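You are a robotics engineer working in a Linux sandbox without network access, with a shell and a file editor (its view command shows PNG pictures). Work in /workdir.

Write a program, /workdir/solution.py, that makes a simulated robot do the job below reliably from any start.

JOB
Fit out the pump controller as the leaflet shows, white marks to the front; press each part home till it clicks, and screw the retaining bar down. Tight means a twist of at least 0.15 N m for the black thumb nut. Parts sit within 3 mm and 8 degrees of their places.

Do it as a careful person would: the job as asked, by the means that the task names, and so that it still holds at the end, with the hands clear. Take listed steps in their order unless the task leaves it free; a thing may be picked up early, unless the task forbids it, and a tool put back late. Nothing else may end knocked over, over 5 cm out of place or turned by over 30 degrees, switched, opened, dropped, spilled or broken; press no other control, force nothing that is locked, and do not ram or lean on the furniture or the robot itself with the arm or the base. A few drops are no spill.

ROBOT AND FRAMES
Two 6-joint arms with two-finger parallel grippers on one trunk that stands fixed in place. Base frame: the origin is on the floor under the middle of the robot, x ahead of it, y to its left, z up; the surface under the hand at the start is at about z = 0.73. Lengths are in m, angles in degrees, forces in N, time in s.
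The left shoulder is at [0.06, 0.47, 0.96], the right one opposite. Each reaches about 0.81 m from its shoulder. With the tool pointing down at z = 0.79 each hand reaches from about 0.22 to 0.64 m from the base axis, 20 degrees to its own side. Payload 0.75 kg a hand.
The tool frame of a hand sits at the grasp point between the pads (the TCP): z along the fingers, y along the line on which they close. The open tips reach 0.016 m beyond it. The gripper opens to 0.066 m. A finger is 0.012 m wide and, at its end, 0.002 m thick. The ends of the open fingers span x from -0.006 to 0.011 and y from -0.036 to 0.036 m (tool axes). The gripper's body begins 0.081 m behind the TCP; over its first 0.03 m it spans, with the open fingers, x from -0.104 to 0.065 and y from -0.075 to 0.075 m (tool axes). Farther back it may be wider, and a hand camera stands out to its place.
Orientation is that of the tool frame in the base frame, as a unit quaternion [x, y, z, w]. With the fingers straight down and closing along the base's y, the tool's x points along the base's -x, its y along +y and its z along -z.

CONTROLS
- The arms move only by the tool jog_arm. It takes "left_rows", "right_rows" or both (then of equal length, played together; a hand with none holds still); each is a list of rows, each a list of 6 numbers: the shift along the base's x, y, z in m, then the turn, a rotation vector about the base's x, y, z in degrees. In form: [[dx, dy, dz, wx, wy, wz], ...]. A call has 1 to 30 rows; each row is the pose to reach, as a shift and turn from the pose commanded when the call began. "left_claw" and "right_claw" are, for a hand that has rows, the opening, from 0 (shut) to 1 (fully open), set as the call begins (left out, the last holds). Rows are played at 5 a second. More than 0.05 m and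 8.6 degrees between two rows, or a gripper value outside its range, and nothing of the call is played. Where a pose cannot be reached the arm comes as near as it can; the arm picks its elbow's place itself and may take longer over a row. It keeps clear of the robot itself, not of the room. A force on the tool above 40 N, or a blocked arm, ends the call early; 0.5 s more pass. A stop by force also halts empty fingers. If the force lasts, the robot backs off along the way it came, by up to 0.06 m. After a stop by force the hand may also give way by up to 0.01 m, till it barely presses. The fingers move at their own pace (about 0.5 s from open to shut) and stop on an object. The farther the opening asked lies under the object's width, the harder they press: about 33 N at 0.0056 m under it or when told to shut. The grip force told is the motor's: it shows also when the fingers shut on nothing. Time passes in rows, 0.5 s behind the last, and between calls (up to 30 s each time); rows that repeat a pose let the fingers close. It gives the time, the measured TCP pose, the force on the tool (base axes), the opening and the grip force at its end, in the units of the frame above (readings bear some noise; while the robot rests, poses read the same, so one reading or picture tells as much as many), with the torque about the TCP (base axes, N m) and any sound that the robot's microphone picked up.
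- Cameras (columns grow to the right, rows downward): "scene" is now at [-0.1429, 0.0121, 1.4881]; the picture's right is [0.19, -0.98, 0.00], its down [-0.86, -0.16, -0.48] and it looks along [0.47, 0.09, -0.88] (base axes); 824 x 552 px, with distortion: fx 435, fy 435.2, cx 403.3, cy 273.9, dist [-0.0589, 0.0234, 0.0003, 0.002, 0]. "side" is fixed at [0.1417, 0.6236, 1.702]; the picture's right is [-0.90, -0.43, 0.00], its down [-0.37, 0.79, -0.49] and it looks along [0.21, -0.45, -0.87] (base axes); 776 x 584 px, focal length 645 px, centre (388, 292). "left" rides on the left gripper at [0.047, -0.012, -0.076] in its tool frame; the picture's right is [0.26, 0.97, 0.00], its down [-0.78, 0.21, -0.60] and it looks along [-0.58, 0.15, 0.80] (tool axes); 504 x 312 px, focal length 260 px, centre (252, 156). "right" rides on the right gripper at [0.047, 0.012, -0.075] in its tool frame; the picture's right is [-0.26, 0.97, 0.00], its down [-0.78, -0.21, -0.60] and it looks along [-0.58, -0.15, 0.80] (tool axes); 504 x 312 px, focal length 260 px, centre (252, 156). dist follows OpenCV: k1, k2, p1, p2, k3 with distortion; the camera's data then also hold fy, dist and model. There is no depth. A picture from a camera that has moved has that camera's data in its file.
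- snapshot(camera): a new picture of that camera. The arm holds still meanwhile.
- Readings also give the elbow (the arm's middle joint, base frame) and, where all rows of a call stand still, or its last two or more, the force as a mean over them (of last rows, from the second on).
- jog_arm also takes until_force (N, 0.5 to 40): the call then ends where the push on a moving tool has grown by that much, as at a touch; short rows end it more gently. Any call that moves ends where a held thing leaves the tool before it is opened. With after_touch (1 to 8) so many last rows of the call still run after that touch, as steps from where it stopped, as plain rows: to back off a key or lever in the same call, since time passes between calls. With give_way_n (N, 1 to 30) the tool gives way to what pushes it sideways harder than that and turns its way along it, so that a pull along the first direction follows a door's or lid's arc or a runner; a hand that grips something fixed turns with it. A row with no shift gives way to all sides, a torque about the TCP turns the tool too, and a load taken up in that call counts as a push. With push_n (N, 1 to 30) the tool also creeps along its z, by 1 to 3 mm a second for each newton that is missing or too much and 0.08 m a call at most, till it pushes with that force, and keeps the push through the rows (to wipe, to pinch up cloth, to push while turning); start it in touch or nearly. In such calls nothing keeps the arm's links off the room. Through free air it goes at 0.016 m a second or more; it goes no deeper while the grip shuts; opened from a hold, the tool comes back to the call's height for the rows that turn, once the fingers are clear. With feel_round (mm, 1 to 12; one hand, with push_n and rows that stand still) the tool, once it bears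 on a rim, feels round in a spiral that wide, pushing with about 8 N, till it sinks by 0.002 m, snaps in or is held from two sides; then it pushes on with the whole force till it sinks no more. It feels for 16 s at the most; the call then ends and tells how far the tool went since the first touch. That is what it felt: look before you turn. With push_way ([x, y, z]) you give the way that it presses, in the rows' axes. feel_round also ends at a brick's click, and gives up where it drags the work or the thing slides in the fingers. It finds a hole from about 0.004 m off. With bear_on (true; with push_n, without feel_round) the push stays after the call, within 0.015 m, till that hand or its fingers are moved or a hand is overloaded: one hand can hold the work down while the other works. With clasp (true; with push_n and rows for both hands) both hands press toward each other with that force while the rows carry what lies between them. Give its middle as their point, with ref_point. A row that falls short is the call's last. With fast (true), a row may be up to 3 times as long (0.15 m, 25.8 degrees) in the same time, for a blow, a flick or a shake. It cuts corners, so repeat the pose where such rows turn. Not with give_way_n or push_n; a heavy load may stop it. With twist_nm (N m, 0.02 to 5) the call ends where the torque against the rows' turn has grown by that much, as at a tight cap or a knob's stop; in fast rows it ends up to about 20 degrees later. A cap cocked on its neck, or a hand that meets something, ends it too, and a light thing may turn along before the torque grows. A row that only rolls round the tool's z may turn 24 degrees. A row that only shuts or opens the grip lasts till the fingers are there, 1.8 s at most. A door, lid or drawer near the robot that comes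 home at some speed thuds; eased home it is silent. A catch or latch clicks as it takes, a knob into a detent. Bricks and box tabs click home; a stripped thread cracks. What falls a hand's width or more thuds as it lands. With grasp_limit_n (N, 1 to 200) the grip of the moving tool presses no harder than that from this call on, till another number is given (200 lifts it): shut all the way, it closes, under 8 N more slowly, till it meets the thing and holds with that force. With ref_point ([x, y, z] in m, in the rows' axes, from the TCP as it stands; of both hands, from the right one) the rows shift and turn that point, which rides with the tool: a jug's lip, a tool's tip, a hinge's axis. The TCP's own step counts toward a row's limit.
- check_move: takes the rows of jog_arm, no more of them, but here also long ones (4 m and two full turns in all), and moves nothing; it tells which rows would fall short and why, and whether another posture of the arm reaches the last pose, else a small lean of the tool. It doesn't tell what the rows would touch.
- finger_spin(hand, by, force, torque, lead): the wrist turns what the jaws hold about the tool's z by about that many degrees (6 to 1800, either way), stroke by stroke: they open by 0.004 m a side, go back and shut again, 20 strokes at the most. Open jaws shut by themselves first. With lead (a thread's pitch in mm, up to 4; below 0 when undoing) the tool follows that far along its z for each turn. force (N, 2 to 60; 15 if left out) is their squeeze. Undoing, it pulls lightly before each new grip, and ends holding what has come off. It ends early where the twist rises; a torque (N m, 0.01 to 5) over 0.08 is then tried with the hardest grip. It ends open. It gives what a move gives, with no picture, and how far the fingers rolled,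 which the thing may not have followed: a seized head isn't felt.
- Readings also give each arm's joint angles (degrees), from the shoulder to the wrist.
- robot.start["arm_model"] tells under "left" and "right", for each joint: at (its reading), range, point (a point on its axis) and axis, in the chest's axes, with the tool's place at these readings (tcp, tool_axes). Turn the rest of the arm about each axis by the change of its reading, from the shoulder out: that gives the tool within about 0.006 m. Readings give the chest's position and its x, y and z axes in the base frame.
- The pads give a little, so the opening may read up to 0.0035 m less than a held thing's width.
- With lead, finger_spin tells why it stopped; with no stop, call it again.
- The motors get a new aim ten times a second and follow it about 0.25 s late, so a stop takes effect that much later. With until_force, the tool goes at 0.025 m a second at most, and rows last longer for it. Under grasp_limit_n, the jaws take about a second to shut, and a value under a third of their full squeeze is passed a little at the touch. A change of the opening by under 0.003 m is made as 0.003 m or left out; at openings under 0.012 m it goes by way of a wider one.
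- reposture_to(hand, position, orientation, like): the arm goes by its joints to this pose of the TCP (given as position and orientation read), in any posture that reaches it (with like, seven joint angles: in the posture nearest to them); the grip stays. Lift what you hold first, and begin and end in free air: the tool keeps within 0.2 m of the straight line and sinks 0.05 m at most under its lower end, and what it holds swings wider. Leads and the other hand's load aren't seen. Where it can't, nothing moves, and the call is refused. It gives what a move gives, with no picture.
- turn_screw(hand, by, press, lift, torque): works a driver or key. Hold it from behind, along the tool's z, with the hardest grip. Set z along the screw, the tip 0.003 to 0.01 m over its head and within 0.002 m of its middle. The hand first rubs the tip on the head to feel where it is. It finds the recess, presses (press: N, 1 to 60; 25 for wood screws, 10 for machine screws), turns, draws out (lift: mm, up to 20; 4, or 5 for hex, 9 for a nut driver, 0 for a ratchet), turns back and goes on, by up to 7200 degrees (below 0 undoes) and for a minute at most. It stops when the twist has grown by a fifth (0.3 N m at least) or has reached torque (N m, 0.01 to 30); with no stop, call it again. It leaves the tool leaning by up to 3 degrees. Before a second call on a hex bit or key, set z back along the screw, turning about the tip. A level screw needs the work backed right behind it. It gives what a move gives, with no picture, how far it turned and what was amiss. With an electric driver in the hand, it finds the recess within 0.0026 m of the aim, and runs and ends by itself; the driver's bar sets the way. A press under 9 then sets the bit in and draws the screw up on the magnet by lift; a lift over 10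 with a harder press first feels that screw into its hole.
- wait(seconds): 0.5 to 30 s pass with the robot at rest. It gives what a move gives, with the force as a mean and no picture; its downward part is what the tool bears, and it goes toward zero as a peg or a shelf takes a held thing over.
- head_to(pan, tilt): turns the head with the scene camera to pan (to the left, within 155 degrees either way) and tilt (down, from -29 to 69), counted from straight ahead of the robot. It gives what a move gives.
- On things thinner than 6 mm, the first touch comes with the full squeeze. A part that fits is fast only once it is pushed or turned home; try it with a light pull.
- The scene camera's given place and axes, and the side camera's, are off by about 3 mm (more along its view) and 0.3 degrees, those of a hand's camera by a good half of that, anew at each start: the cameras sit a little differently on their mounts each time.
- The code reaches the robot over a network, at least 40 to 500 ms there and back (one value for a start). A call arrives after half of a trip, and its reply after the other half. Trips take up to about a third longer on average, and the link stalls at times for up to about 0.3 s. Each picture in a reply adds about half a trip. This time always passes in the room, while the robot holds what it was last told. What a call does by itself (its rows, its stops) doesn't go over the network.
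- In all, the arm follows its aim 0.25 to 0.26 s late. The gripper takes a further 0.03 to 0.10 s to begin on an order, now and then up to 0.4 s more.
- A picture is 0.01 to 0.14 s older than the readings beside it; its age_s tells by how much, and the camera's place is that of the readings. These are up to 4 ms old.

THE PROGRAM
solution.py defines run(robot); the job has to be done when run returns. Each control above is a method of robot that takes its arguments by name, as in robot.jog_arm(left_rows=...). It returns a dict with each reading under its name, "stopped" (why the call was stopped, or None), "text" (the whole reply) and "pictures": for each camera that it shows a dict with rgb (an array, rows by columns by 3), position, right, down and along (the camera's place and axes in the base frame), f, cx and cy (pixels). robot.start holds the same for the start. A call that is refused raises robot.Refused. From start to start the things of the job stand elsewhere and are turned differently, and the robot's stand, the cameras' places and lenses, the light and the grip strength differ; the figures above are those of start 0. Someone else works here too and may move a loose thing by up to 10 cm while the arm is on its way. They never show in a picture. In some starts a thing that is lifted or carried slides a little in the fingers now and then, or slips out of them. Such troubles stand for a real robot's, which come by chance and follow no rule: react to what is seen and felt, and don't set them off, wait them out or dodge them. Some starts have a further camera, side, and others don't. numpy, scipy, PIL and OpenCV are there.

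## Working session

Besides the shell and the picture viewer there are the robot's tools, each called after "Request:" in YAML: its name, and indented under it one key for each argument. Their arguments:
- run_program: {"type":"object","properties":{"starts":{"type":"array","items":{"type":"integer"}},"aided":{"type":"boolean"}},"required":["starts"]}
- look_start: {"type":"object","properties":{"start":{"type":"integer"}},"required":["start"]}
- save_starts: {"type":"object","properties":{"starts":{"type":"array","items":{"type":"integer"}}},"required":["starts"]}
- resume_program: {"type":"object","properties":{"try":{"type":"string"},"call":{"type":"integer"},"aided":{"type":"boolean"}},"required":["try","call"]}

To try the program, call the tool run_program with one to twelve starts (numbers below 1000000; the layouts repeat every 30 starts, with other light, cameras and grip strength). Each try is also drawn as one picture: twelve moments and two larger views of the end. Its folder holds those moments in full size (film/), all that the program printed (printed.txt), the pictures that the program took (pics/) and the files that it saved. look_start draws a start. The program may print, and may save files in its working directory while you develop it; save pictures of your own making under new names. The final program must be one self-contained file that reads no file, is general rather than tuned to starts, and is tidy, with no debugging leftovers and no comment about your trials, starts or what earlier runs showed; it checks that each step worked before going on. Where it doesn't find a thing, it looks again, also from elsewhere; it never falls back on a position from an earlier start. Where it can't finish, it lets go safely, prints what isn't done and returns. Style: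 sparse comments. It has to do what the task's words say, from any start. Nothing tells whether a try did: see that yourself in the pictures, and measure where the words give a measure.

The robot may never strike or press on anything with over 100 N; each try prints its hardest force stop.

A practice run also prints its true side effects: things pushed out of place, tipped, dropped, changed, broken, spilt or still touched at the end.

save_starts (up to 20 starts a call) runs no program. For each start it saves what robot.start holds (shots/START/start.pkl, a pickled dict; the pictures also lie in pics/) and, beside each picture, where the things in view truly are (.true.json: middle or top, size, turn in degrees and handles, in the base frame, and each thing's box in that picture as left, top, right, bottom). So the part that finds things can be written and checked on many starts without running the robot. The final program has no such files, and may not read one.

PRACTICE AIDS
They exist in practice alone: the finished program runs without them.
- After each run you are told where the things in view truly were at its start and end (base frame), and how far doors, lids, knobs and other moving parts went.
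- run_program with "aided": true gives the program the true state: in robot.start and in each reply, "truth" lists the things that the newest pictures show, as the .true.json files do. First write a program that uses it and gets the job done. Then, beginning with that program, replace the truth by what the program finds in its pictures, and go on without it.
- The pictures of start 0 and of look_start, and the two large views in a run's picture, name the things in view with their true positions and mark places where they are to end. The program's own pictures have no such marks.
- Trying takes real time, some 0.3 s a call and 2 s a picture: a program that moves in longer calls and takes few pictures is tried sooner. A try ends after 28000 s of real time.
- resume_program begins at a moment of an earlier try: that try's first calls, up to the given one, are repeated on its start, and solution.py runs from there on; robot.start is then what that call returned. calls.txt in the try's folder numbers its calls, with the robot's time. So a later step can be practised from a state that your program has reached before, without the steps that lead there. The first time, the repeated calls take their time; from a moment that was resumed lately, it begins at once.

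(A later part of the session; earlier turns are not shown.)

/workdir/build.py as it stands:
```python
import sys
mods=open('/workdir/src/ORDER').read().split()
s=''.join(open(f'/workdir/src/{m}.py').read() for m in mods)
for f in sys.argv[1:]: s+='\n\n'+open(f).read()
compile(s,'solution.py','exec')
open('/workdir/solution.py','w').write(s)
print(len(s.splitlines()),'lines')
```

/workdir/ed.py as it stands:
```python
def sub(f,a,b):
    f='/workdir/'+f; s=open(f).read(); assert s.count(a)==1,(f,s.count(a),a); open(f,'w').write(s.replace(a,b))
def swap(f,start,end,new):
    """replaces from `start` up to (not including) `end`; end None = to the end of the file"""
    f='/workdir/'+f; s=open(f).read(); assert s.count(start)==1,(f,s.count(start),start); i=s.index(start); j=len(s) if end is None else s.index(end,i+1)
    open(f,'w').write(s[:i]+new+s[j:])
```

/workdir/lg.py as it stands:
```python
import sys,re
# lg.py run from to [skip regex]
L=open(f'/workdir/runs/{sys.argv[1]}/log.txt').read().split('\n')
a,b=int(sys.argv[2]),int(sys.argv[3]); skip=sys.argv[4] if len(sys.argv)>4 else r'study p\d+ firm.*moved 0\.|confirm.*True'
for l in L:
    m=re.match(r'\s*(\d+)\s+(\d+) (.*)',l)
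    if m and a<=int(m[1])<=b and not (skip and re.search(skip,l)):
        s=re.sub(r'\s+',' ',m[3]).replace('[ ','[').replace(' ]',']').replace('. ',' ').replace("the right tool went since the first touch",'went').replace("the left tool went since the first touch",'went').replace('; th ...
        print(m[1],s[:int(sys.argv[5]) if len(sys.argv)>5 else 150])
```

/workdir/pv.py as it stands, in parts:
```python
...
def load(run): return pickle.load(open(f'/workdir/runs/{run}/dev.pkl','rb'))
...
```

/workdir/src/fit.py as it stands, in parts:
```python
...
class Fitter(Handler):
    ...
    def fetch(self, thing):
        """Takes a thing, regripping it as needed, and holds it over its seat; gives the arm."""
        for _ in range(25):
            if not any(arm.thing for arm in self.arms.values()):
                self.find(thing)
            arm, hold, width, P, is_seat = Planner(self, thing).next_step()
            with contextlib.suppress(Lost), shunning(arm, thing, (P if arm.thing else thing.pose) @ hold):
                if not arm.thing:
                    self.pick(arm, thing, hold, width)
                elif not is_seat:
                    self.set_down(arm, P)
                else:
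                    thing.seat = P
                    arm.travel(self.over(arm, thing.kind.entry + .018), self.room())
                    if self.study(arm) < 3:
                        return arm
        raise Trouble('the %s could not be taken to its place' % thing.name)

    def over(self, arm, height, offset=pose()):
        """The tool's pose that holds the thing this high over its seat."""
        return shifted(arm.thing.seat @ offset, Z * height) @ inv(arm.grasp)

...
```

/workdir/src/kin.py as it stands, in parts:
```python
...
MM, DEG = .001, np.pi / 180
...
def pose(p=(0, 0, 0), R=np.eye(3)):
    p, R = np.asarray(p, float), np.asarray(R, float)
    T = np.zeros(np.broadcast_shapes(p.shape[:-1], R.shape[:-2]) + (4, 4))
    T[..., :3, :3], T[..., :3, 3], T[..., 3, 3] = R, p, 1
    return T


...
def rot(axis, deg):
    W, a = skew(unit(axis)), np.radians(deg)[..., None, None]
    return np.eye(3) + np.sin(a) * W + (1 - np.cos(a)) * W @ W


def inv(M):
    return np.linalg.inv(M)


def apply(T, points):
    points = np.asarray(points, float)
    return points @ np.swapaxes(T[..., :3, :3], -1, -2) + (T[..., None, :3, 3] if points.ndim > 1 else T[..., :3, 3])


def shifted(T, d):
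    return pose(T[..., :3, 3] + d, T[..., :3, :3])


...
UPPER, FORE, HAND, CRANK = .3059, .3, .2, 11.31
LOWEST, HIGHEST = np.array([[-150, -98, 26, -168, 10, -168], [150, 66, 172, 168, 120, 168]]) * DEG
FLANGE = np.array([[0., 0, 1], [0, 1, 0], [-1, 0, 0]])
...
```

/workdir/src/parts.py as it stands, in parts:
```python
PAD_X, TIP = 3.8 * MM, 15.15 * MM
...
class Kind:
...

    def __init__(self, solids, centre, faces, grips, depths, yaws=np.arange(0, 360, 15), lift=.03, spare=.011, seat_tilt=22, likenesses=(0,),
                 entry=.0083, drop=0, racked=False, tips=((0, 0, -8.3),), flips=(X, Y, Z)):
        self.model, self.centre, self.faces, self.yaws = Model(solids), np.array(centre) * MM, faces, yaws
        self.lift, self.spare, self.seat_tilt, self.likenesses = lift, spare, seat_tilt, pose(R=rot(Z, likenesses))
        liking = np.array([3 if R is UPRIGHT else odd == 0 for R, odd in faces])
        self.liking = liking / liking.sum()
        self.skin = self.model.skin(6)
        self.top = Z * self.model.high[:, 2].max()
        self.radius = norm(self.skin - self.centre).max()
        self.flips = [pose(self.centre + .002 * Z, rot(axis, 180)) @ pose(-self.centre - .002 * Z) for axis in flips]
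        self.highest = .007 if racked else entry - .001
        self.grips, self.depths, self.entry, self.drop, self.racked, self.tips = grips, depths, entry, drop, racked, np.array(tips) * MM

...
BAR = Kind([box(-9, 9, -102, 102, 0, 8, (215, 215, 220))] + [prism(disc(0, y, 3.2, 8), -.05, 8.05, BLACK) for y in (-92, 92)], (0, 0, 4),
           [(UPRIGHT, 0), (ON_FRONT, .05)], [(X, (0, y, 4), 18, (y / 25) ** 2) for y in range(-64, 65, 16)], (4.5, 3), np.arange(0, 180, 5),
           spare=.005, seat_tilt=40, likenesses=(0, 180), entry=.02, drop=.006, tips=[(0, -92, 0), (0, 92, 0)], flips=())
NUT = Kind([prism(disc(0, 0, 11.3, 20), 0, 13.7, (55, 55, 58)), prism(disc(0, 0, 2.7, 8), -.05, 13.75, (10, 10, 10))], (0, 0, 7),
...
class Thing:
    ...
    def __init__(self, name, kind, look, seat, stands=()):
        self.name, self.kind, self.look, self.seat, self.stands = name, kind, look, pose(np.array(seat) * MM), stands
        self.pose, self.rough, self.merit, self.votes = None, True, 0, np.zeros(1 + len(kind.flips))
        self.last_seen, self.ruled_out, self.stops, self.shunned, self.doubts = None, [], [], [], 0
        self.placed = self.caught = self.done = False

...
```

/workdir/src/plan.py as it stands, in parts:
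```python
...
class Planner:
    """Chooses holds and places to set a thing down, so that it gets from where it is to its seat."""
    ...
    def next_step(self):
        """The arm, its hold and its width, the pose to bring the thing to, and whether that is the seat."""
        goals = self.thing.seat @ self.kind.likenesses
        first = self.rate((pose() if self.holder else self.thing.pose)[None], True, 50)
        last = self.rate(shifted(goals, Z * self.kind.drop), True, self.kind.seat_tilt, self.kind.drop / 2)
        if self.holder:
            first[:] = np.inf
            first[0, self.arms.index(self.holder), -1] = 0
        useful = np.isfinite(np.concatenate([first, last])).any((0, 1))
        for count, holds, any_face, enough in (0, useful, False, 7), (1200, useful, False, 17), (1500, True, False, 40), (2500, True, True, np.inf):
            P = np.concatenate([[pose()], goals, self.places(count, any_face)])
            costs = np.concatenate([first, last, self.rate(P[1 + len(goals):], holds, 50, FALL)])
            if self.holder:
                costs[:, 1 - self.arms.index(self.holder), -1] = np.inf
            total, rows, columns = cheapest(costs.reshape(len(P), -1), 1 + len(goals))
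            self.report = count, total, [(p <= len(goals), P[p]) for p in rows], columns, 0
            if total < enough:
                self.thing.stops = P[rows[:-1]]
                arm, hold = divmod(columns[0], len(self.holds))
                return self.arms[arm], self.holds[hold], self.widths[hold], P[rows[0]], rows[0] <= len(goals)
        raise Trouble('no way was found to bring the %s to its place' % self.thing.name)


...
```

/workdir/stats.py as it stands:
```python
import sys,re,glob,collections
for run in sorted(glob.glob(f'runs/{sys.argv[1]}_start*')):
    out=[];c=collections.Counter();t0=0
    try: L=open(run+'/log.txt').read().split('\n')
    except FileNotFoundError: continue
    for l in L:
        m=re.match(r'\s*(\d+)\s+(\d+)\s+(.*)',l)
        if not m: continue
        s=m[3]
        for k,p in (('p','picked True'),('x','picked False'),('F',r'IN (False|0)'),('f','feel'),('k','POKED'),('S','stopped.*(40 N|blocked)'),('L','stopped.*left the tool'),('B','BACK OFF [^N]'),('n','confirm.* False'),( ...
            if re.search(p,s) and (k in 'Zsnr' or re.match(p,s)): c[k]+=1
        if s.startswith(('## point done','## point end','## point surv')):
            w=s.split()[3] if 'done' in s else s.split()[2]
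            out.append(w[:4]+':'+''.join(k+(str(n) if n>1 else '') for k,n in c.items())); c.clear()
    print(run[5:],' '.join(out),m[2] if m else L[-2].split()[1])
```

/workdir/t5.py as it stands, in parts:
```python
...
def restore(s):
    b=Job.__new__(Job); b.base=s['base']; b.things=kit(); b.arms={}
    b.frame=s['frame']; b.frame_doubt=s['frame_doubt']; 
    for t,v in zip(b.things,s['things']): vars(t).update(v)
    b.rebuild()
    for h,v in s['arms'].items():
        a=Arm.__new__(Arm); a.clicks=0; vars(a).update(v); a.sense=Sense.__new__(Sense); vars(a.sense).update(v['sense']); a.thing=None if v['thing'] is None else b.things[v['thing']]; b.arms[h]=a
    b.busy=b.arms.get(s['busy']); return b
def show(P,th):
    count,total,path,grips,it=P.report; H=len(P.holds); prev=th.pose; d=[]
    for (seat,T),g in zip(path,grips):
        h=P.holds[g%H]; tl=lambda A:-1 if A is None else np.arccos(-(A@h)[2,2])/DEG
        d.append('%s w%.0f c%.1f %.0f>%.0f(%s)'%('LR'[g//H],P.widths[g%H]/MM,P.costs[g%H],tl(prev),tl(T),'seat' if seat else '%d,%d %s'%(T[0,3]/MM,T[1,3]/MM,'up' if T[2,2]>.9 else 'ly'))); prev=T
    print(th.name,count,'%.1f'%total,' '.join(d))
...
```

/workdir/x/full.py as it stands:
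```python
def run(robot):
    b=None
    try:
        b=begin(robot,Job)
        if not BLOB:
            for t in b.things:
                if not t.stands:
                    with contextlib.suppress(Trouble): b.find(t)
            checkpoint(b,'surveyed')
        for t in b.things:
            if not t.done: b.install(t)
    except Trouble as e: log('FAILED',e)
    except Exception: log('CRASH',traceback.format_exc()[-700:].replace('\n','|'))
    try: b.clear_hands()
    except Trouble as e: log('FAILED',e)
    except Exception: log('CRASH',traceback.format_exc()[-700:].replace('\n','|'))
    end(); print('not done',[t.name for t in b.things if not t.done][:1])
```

```bash
cd /workdir && cat > t.py <<'EOF'
from ed import *
sub('src/kin.py','[150, 66, 172','[150, 68, 172')
sub('src/parts.py','seat_tilt=22, likenesses=(0,),','seat_tilt=22, likenesses=(0,), leans=(0,),')
sub('src/parts.py',"self.lift, self.spare, self.seat_tilt, self.likenesses = lift, spare, seat_tilt, pose(R=rot(Z, likenesses))",
"self.lift, self.spare, self.seat_tilt = lift, spare, seat_tilt\n        self.goals = np.array([pose(R=rot(Z, yaw) @ rot(Y, lean)) for yaw in likenesses for lean in leans])")
sub('src/parts.py','(y / 25) ** 2) for y in range(-64, 65, 16)]','(y / 30) ** 2) for y in range(-96, 97, 16)]')
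sub('src/parts.py','likenesses=(0, 180), entry=.02, drop=.006, tips','likenesses=(0, 180), leans=(0, -3, 3, -6, 6), entry=.02, drop=.006,\n           tips')
sub('src/parts.py',"self.placed = self.caught = self.done = False","self.lean, self.placed, self.caught, self.done = pose(), False, False, False")
sub('src/plan.py','self.thing.seat @ self.kind.likenesses','self.thing.seat @ self.kind.goals')
sub('src/plan.py',"self.kind.seat_tilt, self.kind.drop / 2)","self.kind.seat_tilt, self.kind.drop / 2) + (goals[:, 2, :1, None] / .05) ** 2")
sub('src/fit.py',"                    thing.seat = P\n","                    thing.lean = pose(R=rot(Y, -np.arcsin(P[2, 0]) / DEG))\n                    thing.seat = P @ inv(thing.lean)\n")
sub('src/fit.py',"shifted(arm.thing.seat @ offset, Z * height)","shifted(arm.thing.seat @ offset @ arm.thing.lean, Z * height)")
EOF
python t.py && cat > t.py <<'EOF'
from t5 import *
for run in '032_start3','032_start1','032_start10','032_start0':
    R=load(run); n=[n for n,p in R['points'].items() if p[0]=='done orange card'][0]
    b=restore(pickle.loads(R['points'][n][1])); th=b.things[10]
    if th.pose is None: th.pose=th.stands[0]
    t0=time.time(); P=Planner(b,th); r=P.next_step(); show(P,th); print(run,n,time.time()-t0,np.arcsin(r[3][2,0])/DEG,apply(r[1],[PAD_X,0,.01])/MM)
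R=load('032_start12'); e=R['extra'][0]; b=restore(e[1]); th=b.things[e[2]]; P=Planner(b,th); P.next_step(); show(P,th)
R=load('033_start1'); e=R['extra'][0]; b=restore(e[1]); th=b.things[e[2]]; P=Planner(b,th); P.next_step(); show(P,th)
EOF
python t.py
```

```text
retaining bar 1200 14.8 L w18 c7.1 50>50(seat)
032_start3 711 2.4774789810180664 3.0 [ 0.    80.498  4.418]
retaining bar 1200 7.6 L w18 c2.6 10>10(seat)
032_start1 512 2.0278480052948 0.0 [  0.    -48.113   4.64 ]
retaining bar 0 4.2 L w18 c0.3 5>5(seat)
032_start10 505 0.16168737411499023 0.0 [  0.    -16.057   4.648]
retaining bar 0 4.2 L w18 c0.3 5>5(seat)
032_start0 529 0.1660938262939453 0.0 [  0.    -16.057   4.648]
green plug 1500 20.7 R w31 c0.0 -1>20(-18,-401 ly) R w31 c0.6 50>40(-92,-197 up) R w31 c0.0 0>0(seat)
left thumb nut 1200 11.5 R w23 c0.0 -1>3(-164,11 up) L w23 c0.0 5>5(seat)
```

```bash
cd /workdir && python build.py x/dev.py x/full.py
```

```text
2002 lines
```

Request:
run_program:
  starts: [3,6,1,11,10,9,14,12,2,5,7,8]

```text
start 3: the program ran to its end; ended at 684 s after 273 calls; force stops 0; side effects: none; picture: runs/034_start3/film.png
truly, at the start (base frame, m): retaining bar middle [0.487, 0.31, 0.756], turned -90.0 degrees; red plug-in card middle [0.617, 0.264, 0.793], turned -90.0 degrees; yellow plug-in card middle [0.617, 0.399, 0.793], turned -90.0 degrees; blue plug-in card middle [0.617, 0.311, 0.793], turned 90.0 degrees; black plug-in card middle [0.617, 0.219, 0.793], turned -90.0 degrees; orange plug-in card middle [0.617, 0.354, 0.793], turned -90.0 degrees; supply module middle [0.679, -0.38, 0.772], turned -64.0 degrees; amber relay middle [0.619, -0.247, 0.75], turned -77.0 degrees; amber relay middle [0.549, -0.248, 0.75], turned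 151.0 degrees; green terminal plug middle [0.478, -0.088, 0.748], turned 125.0 degrees; grey terminal plug middle [0.439, -0.289, 0.748], turned -85.0 degrees; black thumb nut middle [0.505, -0.318, 0.747], turned -95.0 degrees; black thumb nut middle [0.564, -0.35, 0.747], turned -34.0 degrees; controller frame middle [0.592, 0.0, 0.807], turned -90.0 degrees; controller kit board middle [0.562, 0.0, 0.745], turned -90.0 degrees
truly, at the end (base frame, m): retaining bar middle [0.487, 0.31, 0.756], turned -90.0 degrees; red plug-in card middle [0.617, 0.263, 0.793], turned -90.0 degrees; yellow plug-in card middle [0.617, 0.398, 0.793], turned -90.0 degrees; blue plug-in card middle [0.617, 0.311, 0.793], turned 90.0 degrees; black plug-in card middle [0.617, 0.218, 0.793], turned -90.0 degrees; orange plug-in card middle [0.617, 0.353, 0.793], turned -90.0 degrees; supply module middle [0.72, -0.384, 0.76], turned 9.0 degrees; amber relay middle [0.591, -0.143, 0.788], turned -90.0 degrees; amber relay middle [0.643, -0.143, 0.788], turned -90.0 degrees; green terminal plug middle [0.536, -0.076, 0.779], turned -90.0 degrees; grey terminal plug middle [0.536, -0.136, 0.779], turned -90.0 degrees; black thumb nut middle [0.505, -0.318, 0.747], turned -95.0 degrees; black thumb nut middle [0.564, -0.35, 0.747], turned -34.0 degrees
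273 calls 1496 s
not done ['supply module']

start 6: the program ran to its end; ended at 283 s after 85 calls; force stops 0; side effects: none; picture: runs/034_start6/film.png
truly, at the start (base frame, m): retaining bar middle [0.487, 0.31, 0.756], turned -90.0 degrees; red plug-in card middle [0.617, 0.264, 0.793], turned -90.0 degrees; yellow plug-in card middle [0.617, 0.399, 0.793], turned -90.0 degrees; blue plug-in card middle [0.617, 0.311, 0.793], turned 90.0 degrees; black plug-in card middle [0.617, 0.219, 0.793], turned -90.0 degrees; orange plug-in card middle [0.617, 0.354, 0.793], turned -90.0 degrees; supply module middle [0.725, -0.41, 0.76], turned 16.0 degrees; amber relay middle [0.5, -0.226, 0.75], turned 20.0 degrees; amber relay middle [0.61, -0.287, 0.75], turned 85.0 degrees; green terminal plug middle [0.551, -0.354, 0.748], turned 168.0 degrees; grey terminal plug middle [0.487, -0.297, 0.748], turned -66.0 degrees; black thumb nut middle [0.508, -0.354, 0.747], turned -101.0 degrees; black thumb nut middle [0.467, -0.06, 0.747], turned 96.0 degrees; controller frame middle [0.592, 0.0, 0.807], turned -90.0 degrees; controller kit board middle [0.562, 0.0, 0.745], turned -90.0 degrees
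truly, at the end (base frame, m): retaining bar middle [0.487, 0.31, 0.756], turned -90.0 degrees; red plug-in card middle [0.617, 0.264, 0.793], turned -90.0 degrees; yellow plug-in card middle [0.617, 0.399, 0.793], turned -90.0 degrees; blue plug-in card middle [0.617, 0.311, 0.793], turned 90.0 degrees; black plug-in card middle [0.617, 0.219, 0.793], turned -90.0 degrees; orange plug-in card middle [0.617, 0.354, 0.793], turned -90.0 degrees; supply module middle [0.725, -0.41, 0.76], turned 16.0 degrees; amber relay middle [0.5, -0.226, 0.75], turned 20.0 degrees; amber relay middle [0.61, -0.287, 0.75], turned 85.0 degrees; green terminal plug middle [0.537, -0.075, 0.779], turned -90.0 degrees; grey terminal plug middle [0.487, -0.297, 0.748], turned -66.0 degrees; black thumb nut middle [0.508, -0.354, 0.747], turned -101.0 degrees; black thumb nut middle [0.467, -0.06, 0.747], turned 96.0 degrees
85 calls 766 s
not done ['grey plug']

start 1: the program ran to its end; ended at 354 s after 113 calls; force stops 0; side effects: none; picture: runs/034_start1/film.png
truly, at the start (base frame, m): retaining bar middle [0.387, 0.31, 0.756], turned -90.0 degrees; red plug-in card middle [0.517, 0.264, 0.793], turned -90.0 degrees; yellow plug-in card middle [0.517, 0.399, 0.793], turned -90.0 degrees; blue plug-in card middle [0.517, 0.311, 0.793], turned 90.0 degrees; black plug-in card middle [0.517, 0.219, 0.793], turned -90.0 degrees; orange plug-in card middle [0.517, 0.354, 0.793], turned -90.0 degrees; supply module middle [0.472, -0.413, 0.76], turned 73.0 degrees; amber relay middle [0.389, -0.328, 0.75], turned -80.0 degrees; amber relay middle [0.504, -0.234, 0.75], turned 171.0 degrees; green terminal plug middle [0.352, -0.019, 0.748], turned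 -84.0 degrees; grey terminal plug middle [0.545, -0.33, 0.748], turned -169.0 degrees; black thumb nut middle [0.366, -0.177, 0.747], turned -131.0 degrees; black thumb nut middle [0.435, -0.25, 0.747], turned -130.0 degrees; controller frame middle [0.492, 0.0, 0.807], turned -90.0 degrees; controller kit board middle [0.462, 0.0, 0.745], turned -90.0 degrees
truly, at the end (base frame, m): retaining bar middle [0.387, 0.31, 0.756], turned -90.0 degrees; red plug-in card middle [0.517, 0.264, 0.793], turned -90.0 degrees; yellow plug-in card middle [0.517, 0.399, 0.793], turned -90.0 degrees; blue plug-in card middle [0.517, 0.311, 0.793], turned 90.0 degrees; black plug-in card middle [0.517, 0.219, 0.793], turned -90.0 degrees; orange plug-in card middle [0.517, 0.354, 0.793], turned -90.0 degrees; supply module middle [0.472, -0.413, 0.76], turned 73.0 degrees; amber relay middle [0.389, -0.328, 0.75], turned -80.0 degrees; amber relay middle [0.504, -0.234, 0.75], turned 171.0 degrees; green terminal plug middle [0.437, -0.075, 0.779], turned -89.0 degrees; grey terminal plug middle [0.545, -0.33, 0.748], turned -169.0 degrees; black thumb nut middle [0.366, -0.177, 0.747], turned -131.0 degrees; black thumb nut middle [0.435, -0.25, 0.747], turned -130.0 degrees
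113 calls 839 s
not done ['grey plug']

start 11: the program ran to its end; ended at 1762 s after 897 calls; force stops 3, the hardest at 40 N; side effects: none; picture: runs/034_start11/film.png
truly, at the start (base frame, m): retaining bar middle [0.387, 0.31, 0.756], turned -90.0 degrees; red plug-in card middle [0.517, 0.264, 0.793], turned -90.0 degrees; yellow plug-in card middle [0.517, 0.399, 0.793], turned -90.0 degrees; blue plug-in card middle [0.517, 0.311, 0.793], turned 90.0 degrees; black plug-in card middle [0.517, 0.219, 0.793], turned -90.0 degrees; orange plug-in card middle [0.517, 0.354, 0.793], turned -90.0 degrees; supply module middle [0.513, -0.421, 0.772], turned -96.0 degrees; amber relay middle [0.343, -0.255, 0.75], turned 82.0 degrees; amber relay middle [0.427, -0.249, 0.75], turned 141.0 degrees; green terminal plug middle [0.341, -0.197, 0.748], turned -75.0 degrees; grey terminal plug middle [0.423, -0.316, 0.748], turned -81.0 degrees; black thumb nut middle [0.379, -0.14, 0.747], turned -104.0 degrees; black thumb nut middle [0.546, -0.205, 0.747], turned 101.0 degrees; controller frame middle [0.492, 0.0, 0.807], turned -90.0 degrees; controller kit board middle [0.462, 0.0, 0.745], turned -90.0 degrees
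truly, at the end (base frame, m): retaining bar middle [0.529, 0.065, 0.859], turned 90.0 degrees; red plug-in card middle [0.491, 0.128, 0.819], turned -89.0 degrees; yellow plug-in card middle [0.491, 0.096, 0.819], turned -89.0 degrees; blue plug-in card middle [0.492, 0.064, 0.819], turned -89.0 degrees; black plug-in card middle [0.492, 0.032, 0.819], turned -89.0 degrees; orange plug-in card middle [0.492, 0.0, 0.819], turned -90.0 degrees; supply module middle [0.521, -0.079, 0.798], turned -90.0 degrees; amber relay middle [0.494, -0.141, 0.788], turned -89.0 degrees; amber relay middle [0.546, -0.141, 0.788], turned -89.0 degrees; green terminal plug middle [0.438, -0.075, 0.78], turned -90.0 degrees; grey terminal plug middle [0.439, -0.135, 0.779], turned -89.0 degrees; black thumb nut middle [0.531, -0.027, 0.87], turned -170.0 degrees; black thumb nut middle [0.529, 0.157, 0.87], turned 58.0 degrees
897 calls 3444 s
not done []

start 10: the program ran to its end; ended at 1768 s after 880 calls; force stops 4, the hardest at 40 N; side effects: none; picture: runs/034_start10/film.png
truly, at the start (base frame, m): retaining bar middle [0.337, 0.31, 0.756], turned -90.0 degrees; red plug-in card middle [0.467, 0.264, 0.793], turned -90.0 degrees; yellow plug-in card middle [0.467, 0.399, 0.793], turned -90.0 degrees; blue plug-in card middle [0.467, 0.311, 0.793], turned 90.0 degrees; black plug-in card middle [0.467, 0.219, 0.793], turned -90.0 degrees; orange plug-in card middle [0.467, 0.354, 0.793], turned -90.0 degrees; supply module middle [0.566, -0.398, 0.76], turned -63.0 degrees; amber relay middle [0.333, -0.334, 0.75], turned -87.0 degrees; amber relay middle [0.455, -0.282, 0.75], turned -1.0 degrees; green terminal plug middle [0.308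, -0.035, 0.748], turned -177.0 degrees; grey terminal plug middle [0.395, -0.29, 0.748], turned -12.0 degrees; black thumb nut middle [0.367, -0.238, 0.747], turned 178.0 degrees; black thumb nut middle [0.328, -0.213, 0.747], turned 165.0 degrees; controller frame middle [0.442, 0.0, 0.807], turned -90.0 degrees; controller kit board middle [0.412, 0.0, 0.745], turned -90.0 degrees
truly, at the end (base frame, m): retaining bar middle [0.462, 0.044, 0.859], turned 90.0 degrees; red plug-in card middle [0.425, 0.109, 0.819], turned -90.0 degrees; yellow plug-in card middle [0.425, 0.077, 0.819], turned -90.0 degrees; blue plug-in card middle [0.424, 0.045, 0.819], turned -90.0 degrees; black plug-in card middle [0.424, 0.013, 0.819], turned -90.0 degrees; orange plug-in card middle [0.424, -0.019, 0.819], turned -90.0 degrees; supply module middle [0.452, -0.099, 0.798], turned -90.0 degrees; amber relay middle [0.424, -0.16, 0.788], turned -90.0 degrees; amber relay middle [0.475, -0.161, 0.788], turned -90.0 degrees; green terminal plug middle [0.369, -0.093, 0.779], turned -91.0 degrees; grey terminal plug middle [0.368, -0.153, 0.78], turned -91.0 degrees; black thumb nut middle [0.463, 0.137, 0.87], turned 160.0 degrees; black thumb nut middle [0.462, -0.047, 0.87], turned 3.0 degrees
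880 calls 3298 s
not done []

start 9: the program ran to its end; ended at 2763 s after 881 calls; force stops 0; side effects: none; picture: runs/034_start9/film.png
truly, at the start (base frame, m): retaining bar middle [0.287, 0.31, 0.756], turned -90.0 degrees; red plug-in card middle [0.417, 0.264, 0.793], turned -90.0 degrees; yellow plug-in card middle [0.417, 0.399, 0.793], turned -90.0 degrees; blue plug-in card middle [0.417, 0.311, 0.793], turned 90.0 degrees; black plug-in card middle [0.417, 0.219, 0.793], turned -90.0 degrees; orange plug-in card middle [0.417, 0.354, 0.793], turned -90.0 degrees; supply module middle [0.551, -0.354, 0.755], turned 0.0 degrees; amber relay middle [0.418, -0.231, 0.75], turned 46.0 degrees; amber relay middle [0.45, -0.342, 0.75], turned 163.0 degrees; green terminal plug middle [0.259, -0.165, 0.748], turned -62.0 degrees; grey terminal plug middle [0.278, -0.094, 0.748], turned 84.0 degrees; black thumb nut middle [0.243, -0.056, 0.747], turned 83.0 degrees; black thumb nut middle [0.275, -0.227, 0.747], turned -179.0 degrees; controller frame middle [0.392, 0.0, 0.807], turned -90.0 degrees; controller kit board middle [0.362, 0.0, 0.745], turned -90.0 degrees; controller leaflet middle [0.707, 0.228, 0.863], turned -90.0 degrees
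truly, at the end (base frame, m): retaining bar middle [0.287, 0.31, 0.756], turned -90.0 degrees; red plug-in card middle [0.392, 0.127, 0.819], turned -90.0 degrees; yellow plug-in card middle [0.392, 0.095, 0.819], turned -90.0 degrees; blue plug-in card middle [0.392, 0.063, 0.826], turned -90.0 degrees; black plug-in card middle [0.417, 0.218, 0.793], turned -90.0 degrees; orange plug-in card middle [0.417, 0.353, 0.793], turned -90.0 degrees; supply module middle [0.42, -0.081, 0.798], turned -89.0 degrees; amber relay middle [0.392, -0.143, 0.788], turned -90.0 degrees; amber relay middle [0.444, -0.143, 0.788], turned -90.0 degrees; green terminal plug middle [0.337, -0.076, 0.779], turned -89.0 degrees; grey terminal plug middle [0.337, -0.136, 0.779], turned -90.0 degrees; black thumb nut middle [0.243, -0.056, 0.747], turned 83.0 degrees; black thumb nut middle [0.272, -0.174, 0.747], turned -172.0 degrees
881 calls 4312 s
not done ['blue card']

start 14: the program ran to its end; ended at 2704 s after 1026 calls; force stops 7, the hardest at 60 N; side effects: none; picture: runs/034_start14/film.png
truly, at the start (base frame, m): retaining bar middle [0.287, 0.51, 0.756], turned -90.0 degrees; red plug-in card middle [0.417, 0.464, 0.793], turned -90.0 degrees; yellow plug-in card middle [0.417, 0.599, 0.793], turned -90.0 degrees; blue plug-in card middle [0.417, 0.511, 0.793], turned 90.0 degrees; black plug-in card middle [0.417, 0.419, 0.793], turned -90.0 degrees; orange plug-in card middle [0.417, 0.554, 0.793], turned -90.0 degrees; supply module middle [0.521, -0.164, 0.76], turned 19.0 degrees; amber relay middle [0.243, 0.06, 0.75], turned 96.0 degrees; amber relay middle [0.42, -0.076, 0.75], turned 25.0 degrees; green terminal plug middle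 [0.271, 0.001, 0.748], turned 29.0 degrees; grey terminal plug middle [0.298, -0.091, 0.748], turned 40.0 degrees; black thumb nut middle [0.354, -0.06, 0.747], turned 69.0 degrees; black thumb nut middle [0.436, -0.003, 0.747], turned -154.0 degrees; controller frame middle [0.392, 0.2, 0.807], turned -90.0 degrees; controller kit board middle [0.362, 0.2, 0.745], turned -90.0 degrees
truly, at the end (base frame, m): retaining bar middle [0.296, 0.555, 0.756], turned -90.0 degrees; red plug-in card middle [0.391, 0.389, 0.837], turned -115.0 degrees; yellow plug-in card middle [0.427, 0.643, 0.793], turned -90.0 degrees; blue plug-in card middle [0.426, 0.557, 0.793], turned 90.0 degrees; black plug-in card middle [0.384, 0.349, 0.819], turned -90.0 degrees; orange plug-in card middle [0.384, 0.317, 0.819], turned -90.0 degrees; supply module middle [0.413, 0.206, 0.798], turned -90.0 degrees; amber relay middle [0.384, 0.144, 0.788], turned -90.0 degrees; amber relay middle [0.437, 0.144, 0.788], turned -91.0 degrees; green terminal plug middle [0.33, 0.211, 0.779], turned -90.0 degrees; grey terminal plug middle [0.33, 0.151, 0.779], turned -90.0 degrees; black thumb nut middle [0.361, -0.015, 0.747], turned 69.0 degrees; black thumb nut middle [0.416, 0.028, 0.747], turned -155.0 degrees; controller frame middle [0.384, 0.286, 0.807], turned -90.0 degrees; controller kit board middle [0.37, 0.245, 0.745], turned -90.0 degrees
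1026 calls 4666 s
not done ['blue card']

start 12: the program ran to its end; ended at 1797 s after 789 calls; force stops 0; side effects: none; picture: runs/034_start12/film.png
truly, at the start (base frame, m): retaining bar middle [0.287, 0.36, 0.756], turned -90.0 degrees; red plug-in card middle [0.417, 0.314, 0.793], turned -90.0 degrees; yellow plug-in card middle [0.417, 0.449, 0.793], turned -90.0 degrees; blue plug-in card middle [0.417, 0.361, 0.793], turned 90.0 degrees; black plug-in card middle [0.417, 0.269, 0.793], turned -90.0 degrees; orange plug-in card middle [0.417, 0.404, 0.793], turned -90.0 degrees; supply module middle [0.288, -0.332, 0.76], turned -83.0 degrees; amber relay middle [0.412, -0.19, 0.75], turned -26.0 degrees; amber relay middle [0.376, -0.252, 0.762], turned 104.0 degrees; green terminal plug middle [0.259, -0.114, 0.748], turned -35.0 degrees; grey terminal plug middle [0.247, -0.072, 0.748], turned -155.0 degrees; black thumb nut middle [0.418, -0.285, 0.747], turned -65.0 degrees; black thumb nut middle [0.256, -0.258, 0.747], turned 153.0 degrees; controller frame middle [0.392, 0.05, 0.807], turned -90.0 degrees; controller kit board middle [0.362, 0.05, 0.745], turned -90.0 degrees
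truly, at the end (base frame, m): retaining bar middle [0.43, 0.114, 0.859], turned 89.0 degrees; red plug-in card middle [0.392, 0.178, 0.819], turned -90.0 degrees; yellow plug-in card middle [0.392, 0.145, 0.819], turned -90.0 degrees; blue plug-in card middle [0.392, 0.114, 0.819], turned -90.0 degrees; black plug-in card middle [0.392, 0.082, 0.819], turned -90.0 degrees; orange plug-in card middle [0.393, 0.049, 0.819], turned -90.0 degrees; supply module middle [0.42, -0.03, 0.798], turned -89.0 degrees; amber relay middle [0.444, -0.093, 0.788], turned -90.0 degrees; amber relay middle [0.392, -0.092, 0.788], turned -90.0 degrees; green terminal plug middle [0.337, -0.026, 0.779], turned -90.0 degrees; grey terminal plug middle [0.337, -0.086, 0.779], turned -91.0 degrees; black thumb nut middle [0.43, 0.022, 0.87], turned -84.0 degrees; black thumb nut middle [0.43, 0.206, 0.87], turned 130.0 degrees
789 calls 3375 s
not done []

start 2: the program ran to its end; ended at 1485 s after 695 calls; force stops 0; side effects: none; picture: runs/034_start2/film.png
truly, at the start (base frame, m): retaining bar middle [0.287, 0.41, 0.756], turned -90.0 degrees; red plug-in card middle [0.417, 0.364, 0.793], turned -90.0 degrees; yellow plug-in card middle [0.417, 0.499, 0.793], turned -90.0 degrees; blue plug-in card middle [0.417, 0.411, 0.793], turned 90.0 degrees; black plug-in card middle [0.417, 0.319, 0.793], turned -90.0 degrees; orange plug-in card middle [0.417, 0.454, 0.793], turned -90.0 degrees; supply module middle [0.275, -0.327, 0.76], turned -72.0 degrees; amber relay middle [0.389, -0.24, 0.75], turned -70.0 degrees; amber relay middle [0.402, -0.142, 0.75], turned 169.0 degrees; green terminal plug middle [0.313, -0.157, 0.748], turned -136.0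 degrees; grey terminal plug middle [0.243, -0.239, 0.748], turned 104.0 degrees; black thumb nut middle [0.253, -0.102, 0.747], turned 125.0 degrees; black thumb nut middle [0.316, -0.245, 0.747], turned -143.0 degrees; controller frame middle [0.392, 0.1, 0.807], turned -90.0 degrees; controller kit board middle [0.362, 0.1, 0.745], turned -90.0 degrees; controller leaflet middle [0.707, 0.328, 0.863], turned -90.0 degrees
truly, at the end (base frame, m): retaining bar middle [0.43, 0.165, 0.859], turned 90.0 degrees; red plug-in card middle [0.391, 0.228, 0.819], turned -90.0 degrees; yellow plug-in card middle [0.391, 0.196, 0.819], turned -90.0 degrees; blue plug-in card middle [0.392, 0.164, 0.819], turned -90.0 degrees; black plug-in card middle [0.391, 0.132, 0.819], turned -90.0 degrees; orange plug-in card middle [0.391, 0.1, 0.819], turned -90.0 degrees; supply module middle [0.42, 0.02, 0.798], turned -90.0 degrees; amber relay middle [0.444, -0.042, 0.788], turned -90.0 degrees; amber relay middle [0.392, -0.042, 0.788], turned -90.0 degrees; green terminal plug middle [0.337, 0.025, 0.779], turned -90.0 degrees; grey terminal plug middle [0.337, -0.035, 0.779], turned -90.0 degrees; black thumb nut middle [0.43, 0.072, 0.87], turned 115.0 degrees; black thumb nut middle [0.429, 0.256, 0.87], turned -155.0 degrees
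695 calls 2823 s
not done []

start 5: the program ran to its end; ended at 1745 s after 751 calls; force stops 1, the hardest at 40 N; side effects: none; picture: runs/034_start5/film.png
truly, at the start (base frame, m): retaining bar middle [0.287, 0.41, 0.756], turned -90.0 degrees; red plug-in card middle [0.417, 0.364, 0.793], turned -90.0 degrees; yellow plug-in card middle [0.417, 0.499, 0.793], turned -90.0 degrees; blue plug-in card middle [0.417, 0.411, 0.793], turned 90.0 degrees; black plug-in card middle [0.417, 0.319, 0.793], turned -90.0 degrees; orange plug-in card middle [0.417, 0.454, 0.793], turned -90.0 degrees; supply module middle [0.499, -0.3, 0.76], turned 29.0 degrees; amber relay middle [0.29, -0.132, 0.75], turned -145.0 degrees; amber relay middle [0.428, -0.232, 0.75], turned 34.0 degrees; green terminal plug middle [0.283, 0.049, 0.748], turned 54.0 degrees; grey terminal plug middle [0.336, -0.105, 0.748], turned 84.0 degrees; black thumb nut middle [0.276, -0.086, 0.747], turned -177.0 degrees; black thumb nut middle [0.334, -0.157, 0.747], turned -138.0 degrees; controller frame middle [0.392, 0.1, 0.807], turned -90.0 degrees; controller kit board middle [0.362, 0.1, 0.745], turned -90.0 degrees; controller leaflet middle [0.707, 0.328, 0.863], turned -90.0 degrees
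truly, at the end (base frame, m): retaining bar middle [0.431, 0.164, 0.859], turned 90.0 degrees; red plug-in card middle [0.392, 0.228, 0.819], turned -90.0 degrees; yellow plug-in card middle [0.393, 0.196, 0.82], turned -90.0 degrees; blue plug-in card middle [0.393, 0.164, 0.82], turned -90.0 degrees; black plug-in card middle [0.392, 0.132, 0.819], turned -90.0 degrees; orange plug-in card middle [0.392, 0.1, 0.819], turned -90.0 degrees; supply module middle [0.42, 0.02, 0.798], turned -90.0 degrees; amber relay middle [0.444, -0.042, 0.788], turned -90.0 degrees; amber relay middle [0.392, -0.042, 0.788], turned -90.0 degrees; green terminal plug middle [0.337, 0.025, 0.779], turned -90.0 degrees; grey terminal plug middle [0.337, -0.035, 0.779], turned -90.0 degrees; black thumb nut middle [0.43, 0.072, 0.87], turned 163.0 degrees; black thumb nut middle [0.431, 0.256, 0.87], turned -150.0 degrees
751 calls 3341 s
not done []

start 7: the program ran to its end; ended at 2470 s after 1179 calls; force stops 1, the hardest at 41 N; side effects: none; picture: runs/034_start7/film.png
truly, at the start (base frame, m): retaining bar middle [0.287, 0.41, 0.756], turned -90.0 degrees; red plug-in card middle [0.417, 0.364, 0.793], turned -90.0 degrees; yellow plug-in card middle [0.417, 0.499, 0.793], turned -90.0 degrees; blue plug-in card middle [0.417, 0.411, 0.793], turned 90.0 degrees; black plug-in card middle [0.417, 0.319, 0.793], turned -90.0 degrees; orange plug-in card middle [0.417, 0.454, 0.793], turned -90.0 degrees; supply module middle [0.472, -0.319, 0.772], turned 88.0 degrees; amber relay middle [0.345, -0.197, 0.75], turned 95.0 degrees; amber relay middle [0.243, -0.23, 0.75], turned -21.0 degrees; green terminal plug middle [0.268, -0.146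, 0.748], turned 146.0 degrees; grey terminal plug middle [0.281, -0.038, 0.748], turned 65.0 degrees; black thumb nut middle [0.328, -0.149, 0.747], turned 16.0 degrees; black thumb nut middle [0.397, -0.134, 0.747], turned 8.0 degrees; controller frame middle [0.392, 0.1, 0.807], turned -90.0 degrees; controller kit board middle [0.362, 0.1, 0.745], turned -90.0 degrees; controller leaflet middle [0.707, 0.328, 0.863], turned -90.0 degrees
truly, at the end (base frame, m): retaining bar middle [0.431, 0.164, 0.859], turned -90.0 degrees; red plug-in card middle [0.392, 0.227, 0.819], turned -90.0 degrees; yellow plug-in card middle [0.392, 0.195, 0.819], turned -90.0 degrees; blue plug-in card middle [0.392, 0.163, 0.819], turned -90.0 degrees; black plug-in card middle [0.392, 0.131, 0.819], turned -90.0 degrees; orange plug-in card middle [0.392, 0.099, 0.819], turned -90.0 degrees; supply module middle [0.42, 0.019, 0.798], turned -90.0 degrees; amber relay middle [0.392, -0.043, 0.788], turned -90.0 degrees; amber relay middle [0.444, -0.043, 0.788], turned -90.0 degrees; green terminal plug middle [0.337, 0.024, 0.779], turned -90.0 degrees; grey terminal plug middle [0.337, -0.036, 0.779], turned -89.0 degrees; black thumb nut middle [0.42, 0.088, 0.873], turned 36.0 degrees; black thumb nut middle [0.43, 0.255, 0.87], turned -59.0 degrees
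1179 calls 4069 s
not done ['right thumb nut']

start 8: the program ran to its end; ended at 1624 s after 737 calls; force stops 0; side effects: none; picture: runs/034_start8/film.png
truly, at the start (base frame, m): retaining bar middle [0.287, 0.46, 0.756], turned -90.0 degrees; red plug-in card middle [0.417, 0.414, 0.793], turned -90.0 degrees; yellow plug-in card middle [0.417, 0.549, 0.793], turned -90.0 degrees; blue plug-in card middle [0.417, 0.461, 0.793], turned 90.0 degrees; black plug-in card middle [0.417, 0.369, 0.793], turned -90.0 degrees; orange plug-in card middle [0.417, 0.504, 0.793], turned -90.0 degrees; supply module middle [0.386, -0.274, 0.76], turned -105.0 degrees; amber relay middle [0.433, -0.118, 0.75], turned -97.0 degrees; amber relay middle [0.321, -0.114, 0.75], turned -46.0 degrees; green terminal plug middle [0.393, -0.116, 0.748], turned -140.0 degrees; grey terminal plug middle [0.445, -0.182, 0.748], turned 165.0 degrees; black thumb nut middle [0.258, -0.096, 0.747], turned -105.0 degrees; black thumb nut middle [0.37, -0.203, 0.747], turned -105.0 degrees; controller frame middle [0.392, 0.15, 0.807], turned -90.0 degrees; controller kit board middle [0.362, 0.15, 0.745], turned -90.0 degrees; controller leaflet middle [0.707, 0.378, 0.863], turned -90.0 degrees
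truly, at the end (base frame, m): retaining bar middle [0.43, 0.215, 0.859], turned 90.0 degrees; red plug-in card middle [0.391, 0.278, 0.819], turned -90.0 degrees; yellow plug-in card middle [0.391, 0.246, 0.819], turned -90.0 degrees; blue plug-in card middle [0.392, 0.214, 0.819], turned -90.0 degrees; black plug-in card middle [0.392, 0.182, 0.819], turned -90.0 degrees; orange plug-in card middle [0.392, 0.15, 0.819], turned -90.0 degrees; supply module middle [0.42, 0.07, 0.798], turned -90.0 degrees; amber relay middle [0.392, 0.008, 0.788], turned -90.0 degrees; amber relay middle [0.444, 0.008, 0.788], turned -90.0 degrees; green terminal plug middle [0.337, 0.075, 0.779], turned -90.0 degrees; grey terminal plug middle [0.337, 0.015, 0.779], turned -90.0 degrees; black thumb nut middle [0.43, 0.122, 0.87], turned -119.0 degrees; black thumb nut middle [0.43, 0.306, 0.87], turned -98.0 degrees; controller frame middle [0.392, 0.15, 0.807], turned -90.0 degrees
737 calls 3104 s
not done []
```

```bash
cd /workdir; python stats.py 034; for r in 3 6 1; do echo == $r; python lg.py 034_start$r 0 9999 'study p\d+ firm.*moved 0\.|frame|bear|lined|feel' 170 | tail -22; done
```

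```text
034_start1 surv: gree:p2f end:x4nB4 839
034_start10 surv: gree:p4nx3rsS2Bf grey:pf rear:p3f fron:p2f2k2 supp:p2 red:p yell:p blue:s2pS blac:ps2 oran:npS reta:p left:pf righ:p end: 3298
034_start11 surv: gree:p2f grey:p2f rear:p2sf fron:p2f supp:p red:p yell:p blue:spS3k blac:ps2F oran:p reta:p left:p2 righ:pFf end: 3444
034_start12 surv: gree:p3rf grey:p2f2 rear:p2f fron:pf supp:p red:p yell:p blue:p blac:np oran:p reta:s2p2F4 left:p2f righ:pf end: 3374
034_start14 surv: gree:p2rf grey:p2f2 rear:p2f fron:p2f supp:p2 red:sp2Ln9S2Bxk3 yell:nspk3 end:n20B4 4666
034_start2 surv: gree:p3f grey:p2f rear:p3f fron:p2f supp:p2 red:p yell:p blue:p blac:p oran:p reta:p left:p2 righ:n4x4p end: 2823
034_start3 surv: gree:p3sf grey:p2f2 rear:p3f2 fron:p2f2 end:nxB4 1496
034_start5 surv:n gree:p3f2Sk grey:p2rf rear:p3 fron:p2f2 supp:p2s5fF red:p yell:p blue:p blac:ps oran:p reta:s2pf2F left:p righ:p end: 3341
034_start6 surv: gree:p2f end:B4 766
034_start7 surv: gree:p2sf2k grey:p2f2k3 rear:p3f fron:p2f supp:p red:p yell:p blue:p blac:p oran:p reta:p left:p2f end:spFn55B4x2 4069
034_start8 surv:n2 gree:p2f grey:p4s4x3rf rear:p3f fron:p2sf supp:p red:p yell:p blue:p blac:sp oran:p reta:ps left:p2f righ:p end: 3104
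034_start9 surv: gree:p2f grey:p2f2 rear:p2f fron:pf supp:p2 red:p yell:p end:s2pLn40B4 4312
== 3
217 plan front relay 0 1.94 R w28 c0.0 15>15(seat)
219  confirm p61 front relay True 0.52 0.66 0.85 [-160.4 -409.3 24.9] up [0 -0 1.]
224 picked True 26.80 33.40
224 plan front relay 0 1.48 R w28 c0.0 -1>15(seat)
226 ## point over front relay
246  pushed 1 [-0.3 0.3 2.2 -0 -0.1 -0.]
248  IN 1 [0.6 -0.1 1.8 -0.2 -1.7 0.2]
251 ## point released
252  rise p69 front relay 3.40 0.69 [0.1 -0.1 3.4 1.9 -1.3 -0.]
252 ## point done front relay
252 plan supply module 0 6.07 R w40 c0.0 35>35(seat)
255  confirm p70 supply module True 0.53 0.87 0.92 [90.7 -380.3 32.8] up [-0 -0.02 1.]
265  confirm p71 supply module False 0.17 0.66 0.50 [115.2 -398.7 19.5] up [-0 -1 0.]
265 picked False 51.20 0.00
267  confirm p72 supply module True 0.66 0.60 0.96 [128.4 -385.1 19.7] up [-0 -1 -0.]
268 BACK OFF no way was found to bring the supply module to its place
270 BACK OFF no way was found to bring the supply module to its place
271 BACK OFF no way was found to bring the supply module to its place
272 BACK OFF no way was found to bring the supply module to its place
273 FAILED no way was found to bring the supply module to its place
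273 BACK OFF None
273 ## point end
== 6
41  study p15 LOOSE 0.77 8.86 0.82 moved 2.76 [-0.8 0.1 -0.2 -0.1 -1.2 -0.2] gap 29.8 
46  confirm p16 green plug True 0.63 0.48 0.87 [-154.4 -353.4 15.8] up [-0.01 -0 1.]
46 plan green plug 0 2.26 R w31 c0.0 15>15(seat)
49  look p17 False 0.69 237 1.19
49  confirm p17 green plug True 0.67 0.86 1.10 [-152.5 -355 15.8] up [-0.01 -0 1.]
54  look p18 False 0.69 165 1.54
54  study p18 firm 0.76 3.51 0.76 moved 1.08 gap 29.8 
54 picked True 29.80 32.90
54 plan green plug 0 1.73 R w31 c0.0 -1>15(seat)
56 ## point over green plug
73  pushed 1 [-0.1 -0.6 0.5 -0.4 0.1 0.6]
75  IN 1 [-0.2 -0.7 0.9 -0.1 -0.1 0.]
78 ## point released
79  rise p25 green plug 0.62 0.74 [0 -0.3 0.6 0.8 -0 -0.]
79 ## point done green plug
80 BACK OFF no way was found to bring the grey plug to its place
82 BACK OFF no way was found to bring the grey plug to its place
83 BACK OFF no way was found to bring the grey plug to its place
84 BACK OFF no way was found to bring the grey plug to its place
85 FAILED no way was found to bring the grey plug to its place
85 BACK OFF None
85 ## point end
== 1
91 picked False 37.00 0.10
93  look p28 False 0.77 99 1.31
93  confirm p28 grey plug True 0.42 0.89 0.86 [190.4 528.5 -0.7] up [1 -0 0.01]
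93 plan grey plug 1500 23.65 L w31 c0.6 30>30(-151,244 ly) L w31 c0.6 35>55(-157,-33 up) R w31 c0.0 0>0(seat)
95  look p29 False 0 0 0.00
95  confirm p29 grey plug True 0.28 0.70 0.63 [188.9 528.6 -2.3] up [1 -0 0.]
102  look p30 False 0 0 0.00
102  confirm p30 grey plug False 0.18 0.77 0.53 [183.1 524.9 0.4] up [0.99 0.11 -0.09]
102 picked False 41.80 0.20
104  look p31 False 0 0 0.00
104  confirm p31 grey plug True 0.42 0.73 0.76 [197.6 496.3 -3.2] up [1 0 0.]
104 plan grey plug 1500 30.45 L w26 c8.5 35>35(-165,199 ly) L w31 c0.6 35>55(-157,-33 up) R w31 c0.0 0>0(seat)
107  look p32 False 0.75 99 0.27
107  confirm p32 grey plug True 0.40 0.78 0.70 [193.6 503.7 -4.7] up [1 0.01 -0.01]
107 picked False 49.70 0.00
108 BACK OFF no way was found to bring the grey plug to its place
110 BACK OFF no way was found to bring the grey plug to its place
111 BACK OFF no way was found to bring the grey plug to its place
112 BACK OFF no way was found to bring the grey plug to its place
113 FAILED no way was found to bring the grey plug to its place
113 BACK OFF None
113 ## point end
```

```bash
cd /workdir && python lg.py 034_start1 0 93 'study p\d+ firm.*moved 0\.|frame|bear|lined|feel' 150 | grep -v "green\|rise\|IN\|pushed" | head -40; python pv.py 3 -0.8 0 034_start1 0 2 25 28 31
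```

```text
5 set up [-0.49 -0 -0.74] []
13  look p4 False 0 0 0.00
13  confirm p4 grey plug True 0.32 0.87 0.76 [189.5 519.4 3.4] up [-0.9 0.02 -0.44]
20  confirm p7 rear relay True 0.79 0.58 1.08 [-103.8 -329.3 10.6] up [1 -0 -0.]
22  confirm p8 front relay True 0.78 0.58 1.07 [12.7 -233.1 10.6] up [1 -0 -0.]
24  confirm p9 supply module True 0.80 0.72 1.15 [-19.4 -412.9 19.3] up [-0 -1 -0.]
26  confirm p10 left thumb nut True 0.77 0.51 1.03 [-57.1 -250.1 7.2] up [-0 0 1.]
28  confirm p11 right thumb nut True 0.78 0.38 0.96 [-126.5 -176.7 7.2] up [-0 0 1.]
28 ## point surveyed
36 picked True 29.70 32.70
52 picked True 29.70 32.90
77 ## point released
78 plan grey plug 2500 28.41 L w26 c8.5 40>30(-126,88 ly) R w31 c2.5 55>35(seat)
82  look p25 False 0 0 0.00
82  confirm p25 grey plug True 0.32 0.73 0.68 [188.3 522.9 6.2] up [0.9 -0.02 -0.44]
82 picked False 50.00 0.00
82 plan grey plug 1500 29.08 L w26 c6.6 40>30(-164,346 ly) L w31 c0.6 30>60(-157,-33 up) R w31 c0.0 0>0(seat)
84  look p26 False 0 0 0.00
84  confirm p26 grey plug True 0.37 0.82 0.78 [190.4 522.3 7.4] up [0.9 -0.03 -0.44]
91  look p27 False 0 0 0.00
91  confirm p27 grey plug True 0.35 0.83 0.76 [188.7 526 6.7] up [0.89 -0.02 -0.45]
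91 picked False 37.00 0.10
93  look p28 False 0.77 99 1.31
93  confirm p28 grey plug True 0.42 0.89 0.86 [190.4 528.5 -0.7] up [1 -0 0.01]
93 plan grey plug 1500 23.65 L w31 c0.6 30>30(-151,244 ly) L w31 c0.6 35>55(-157,-33 up) R w31 c0.0 0>0(seat)
```

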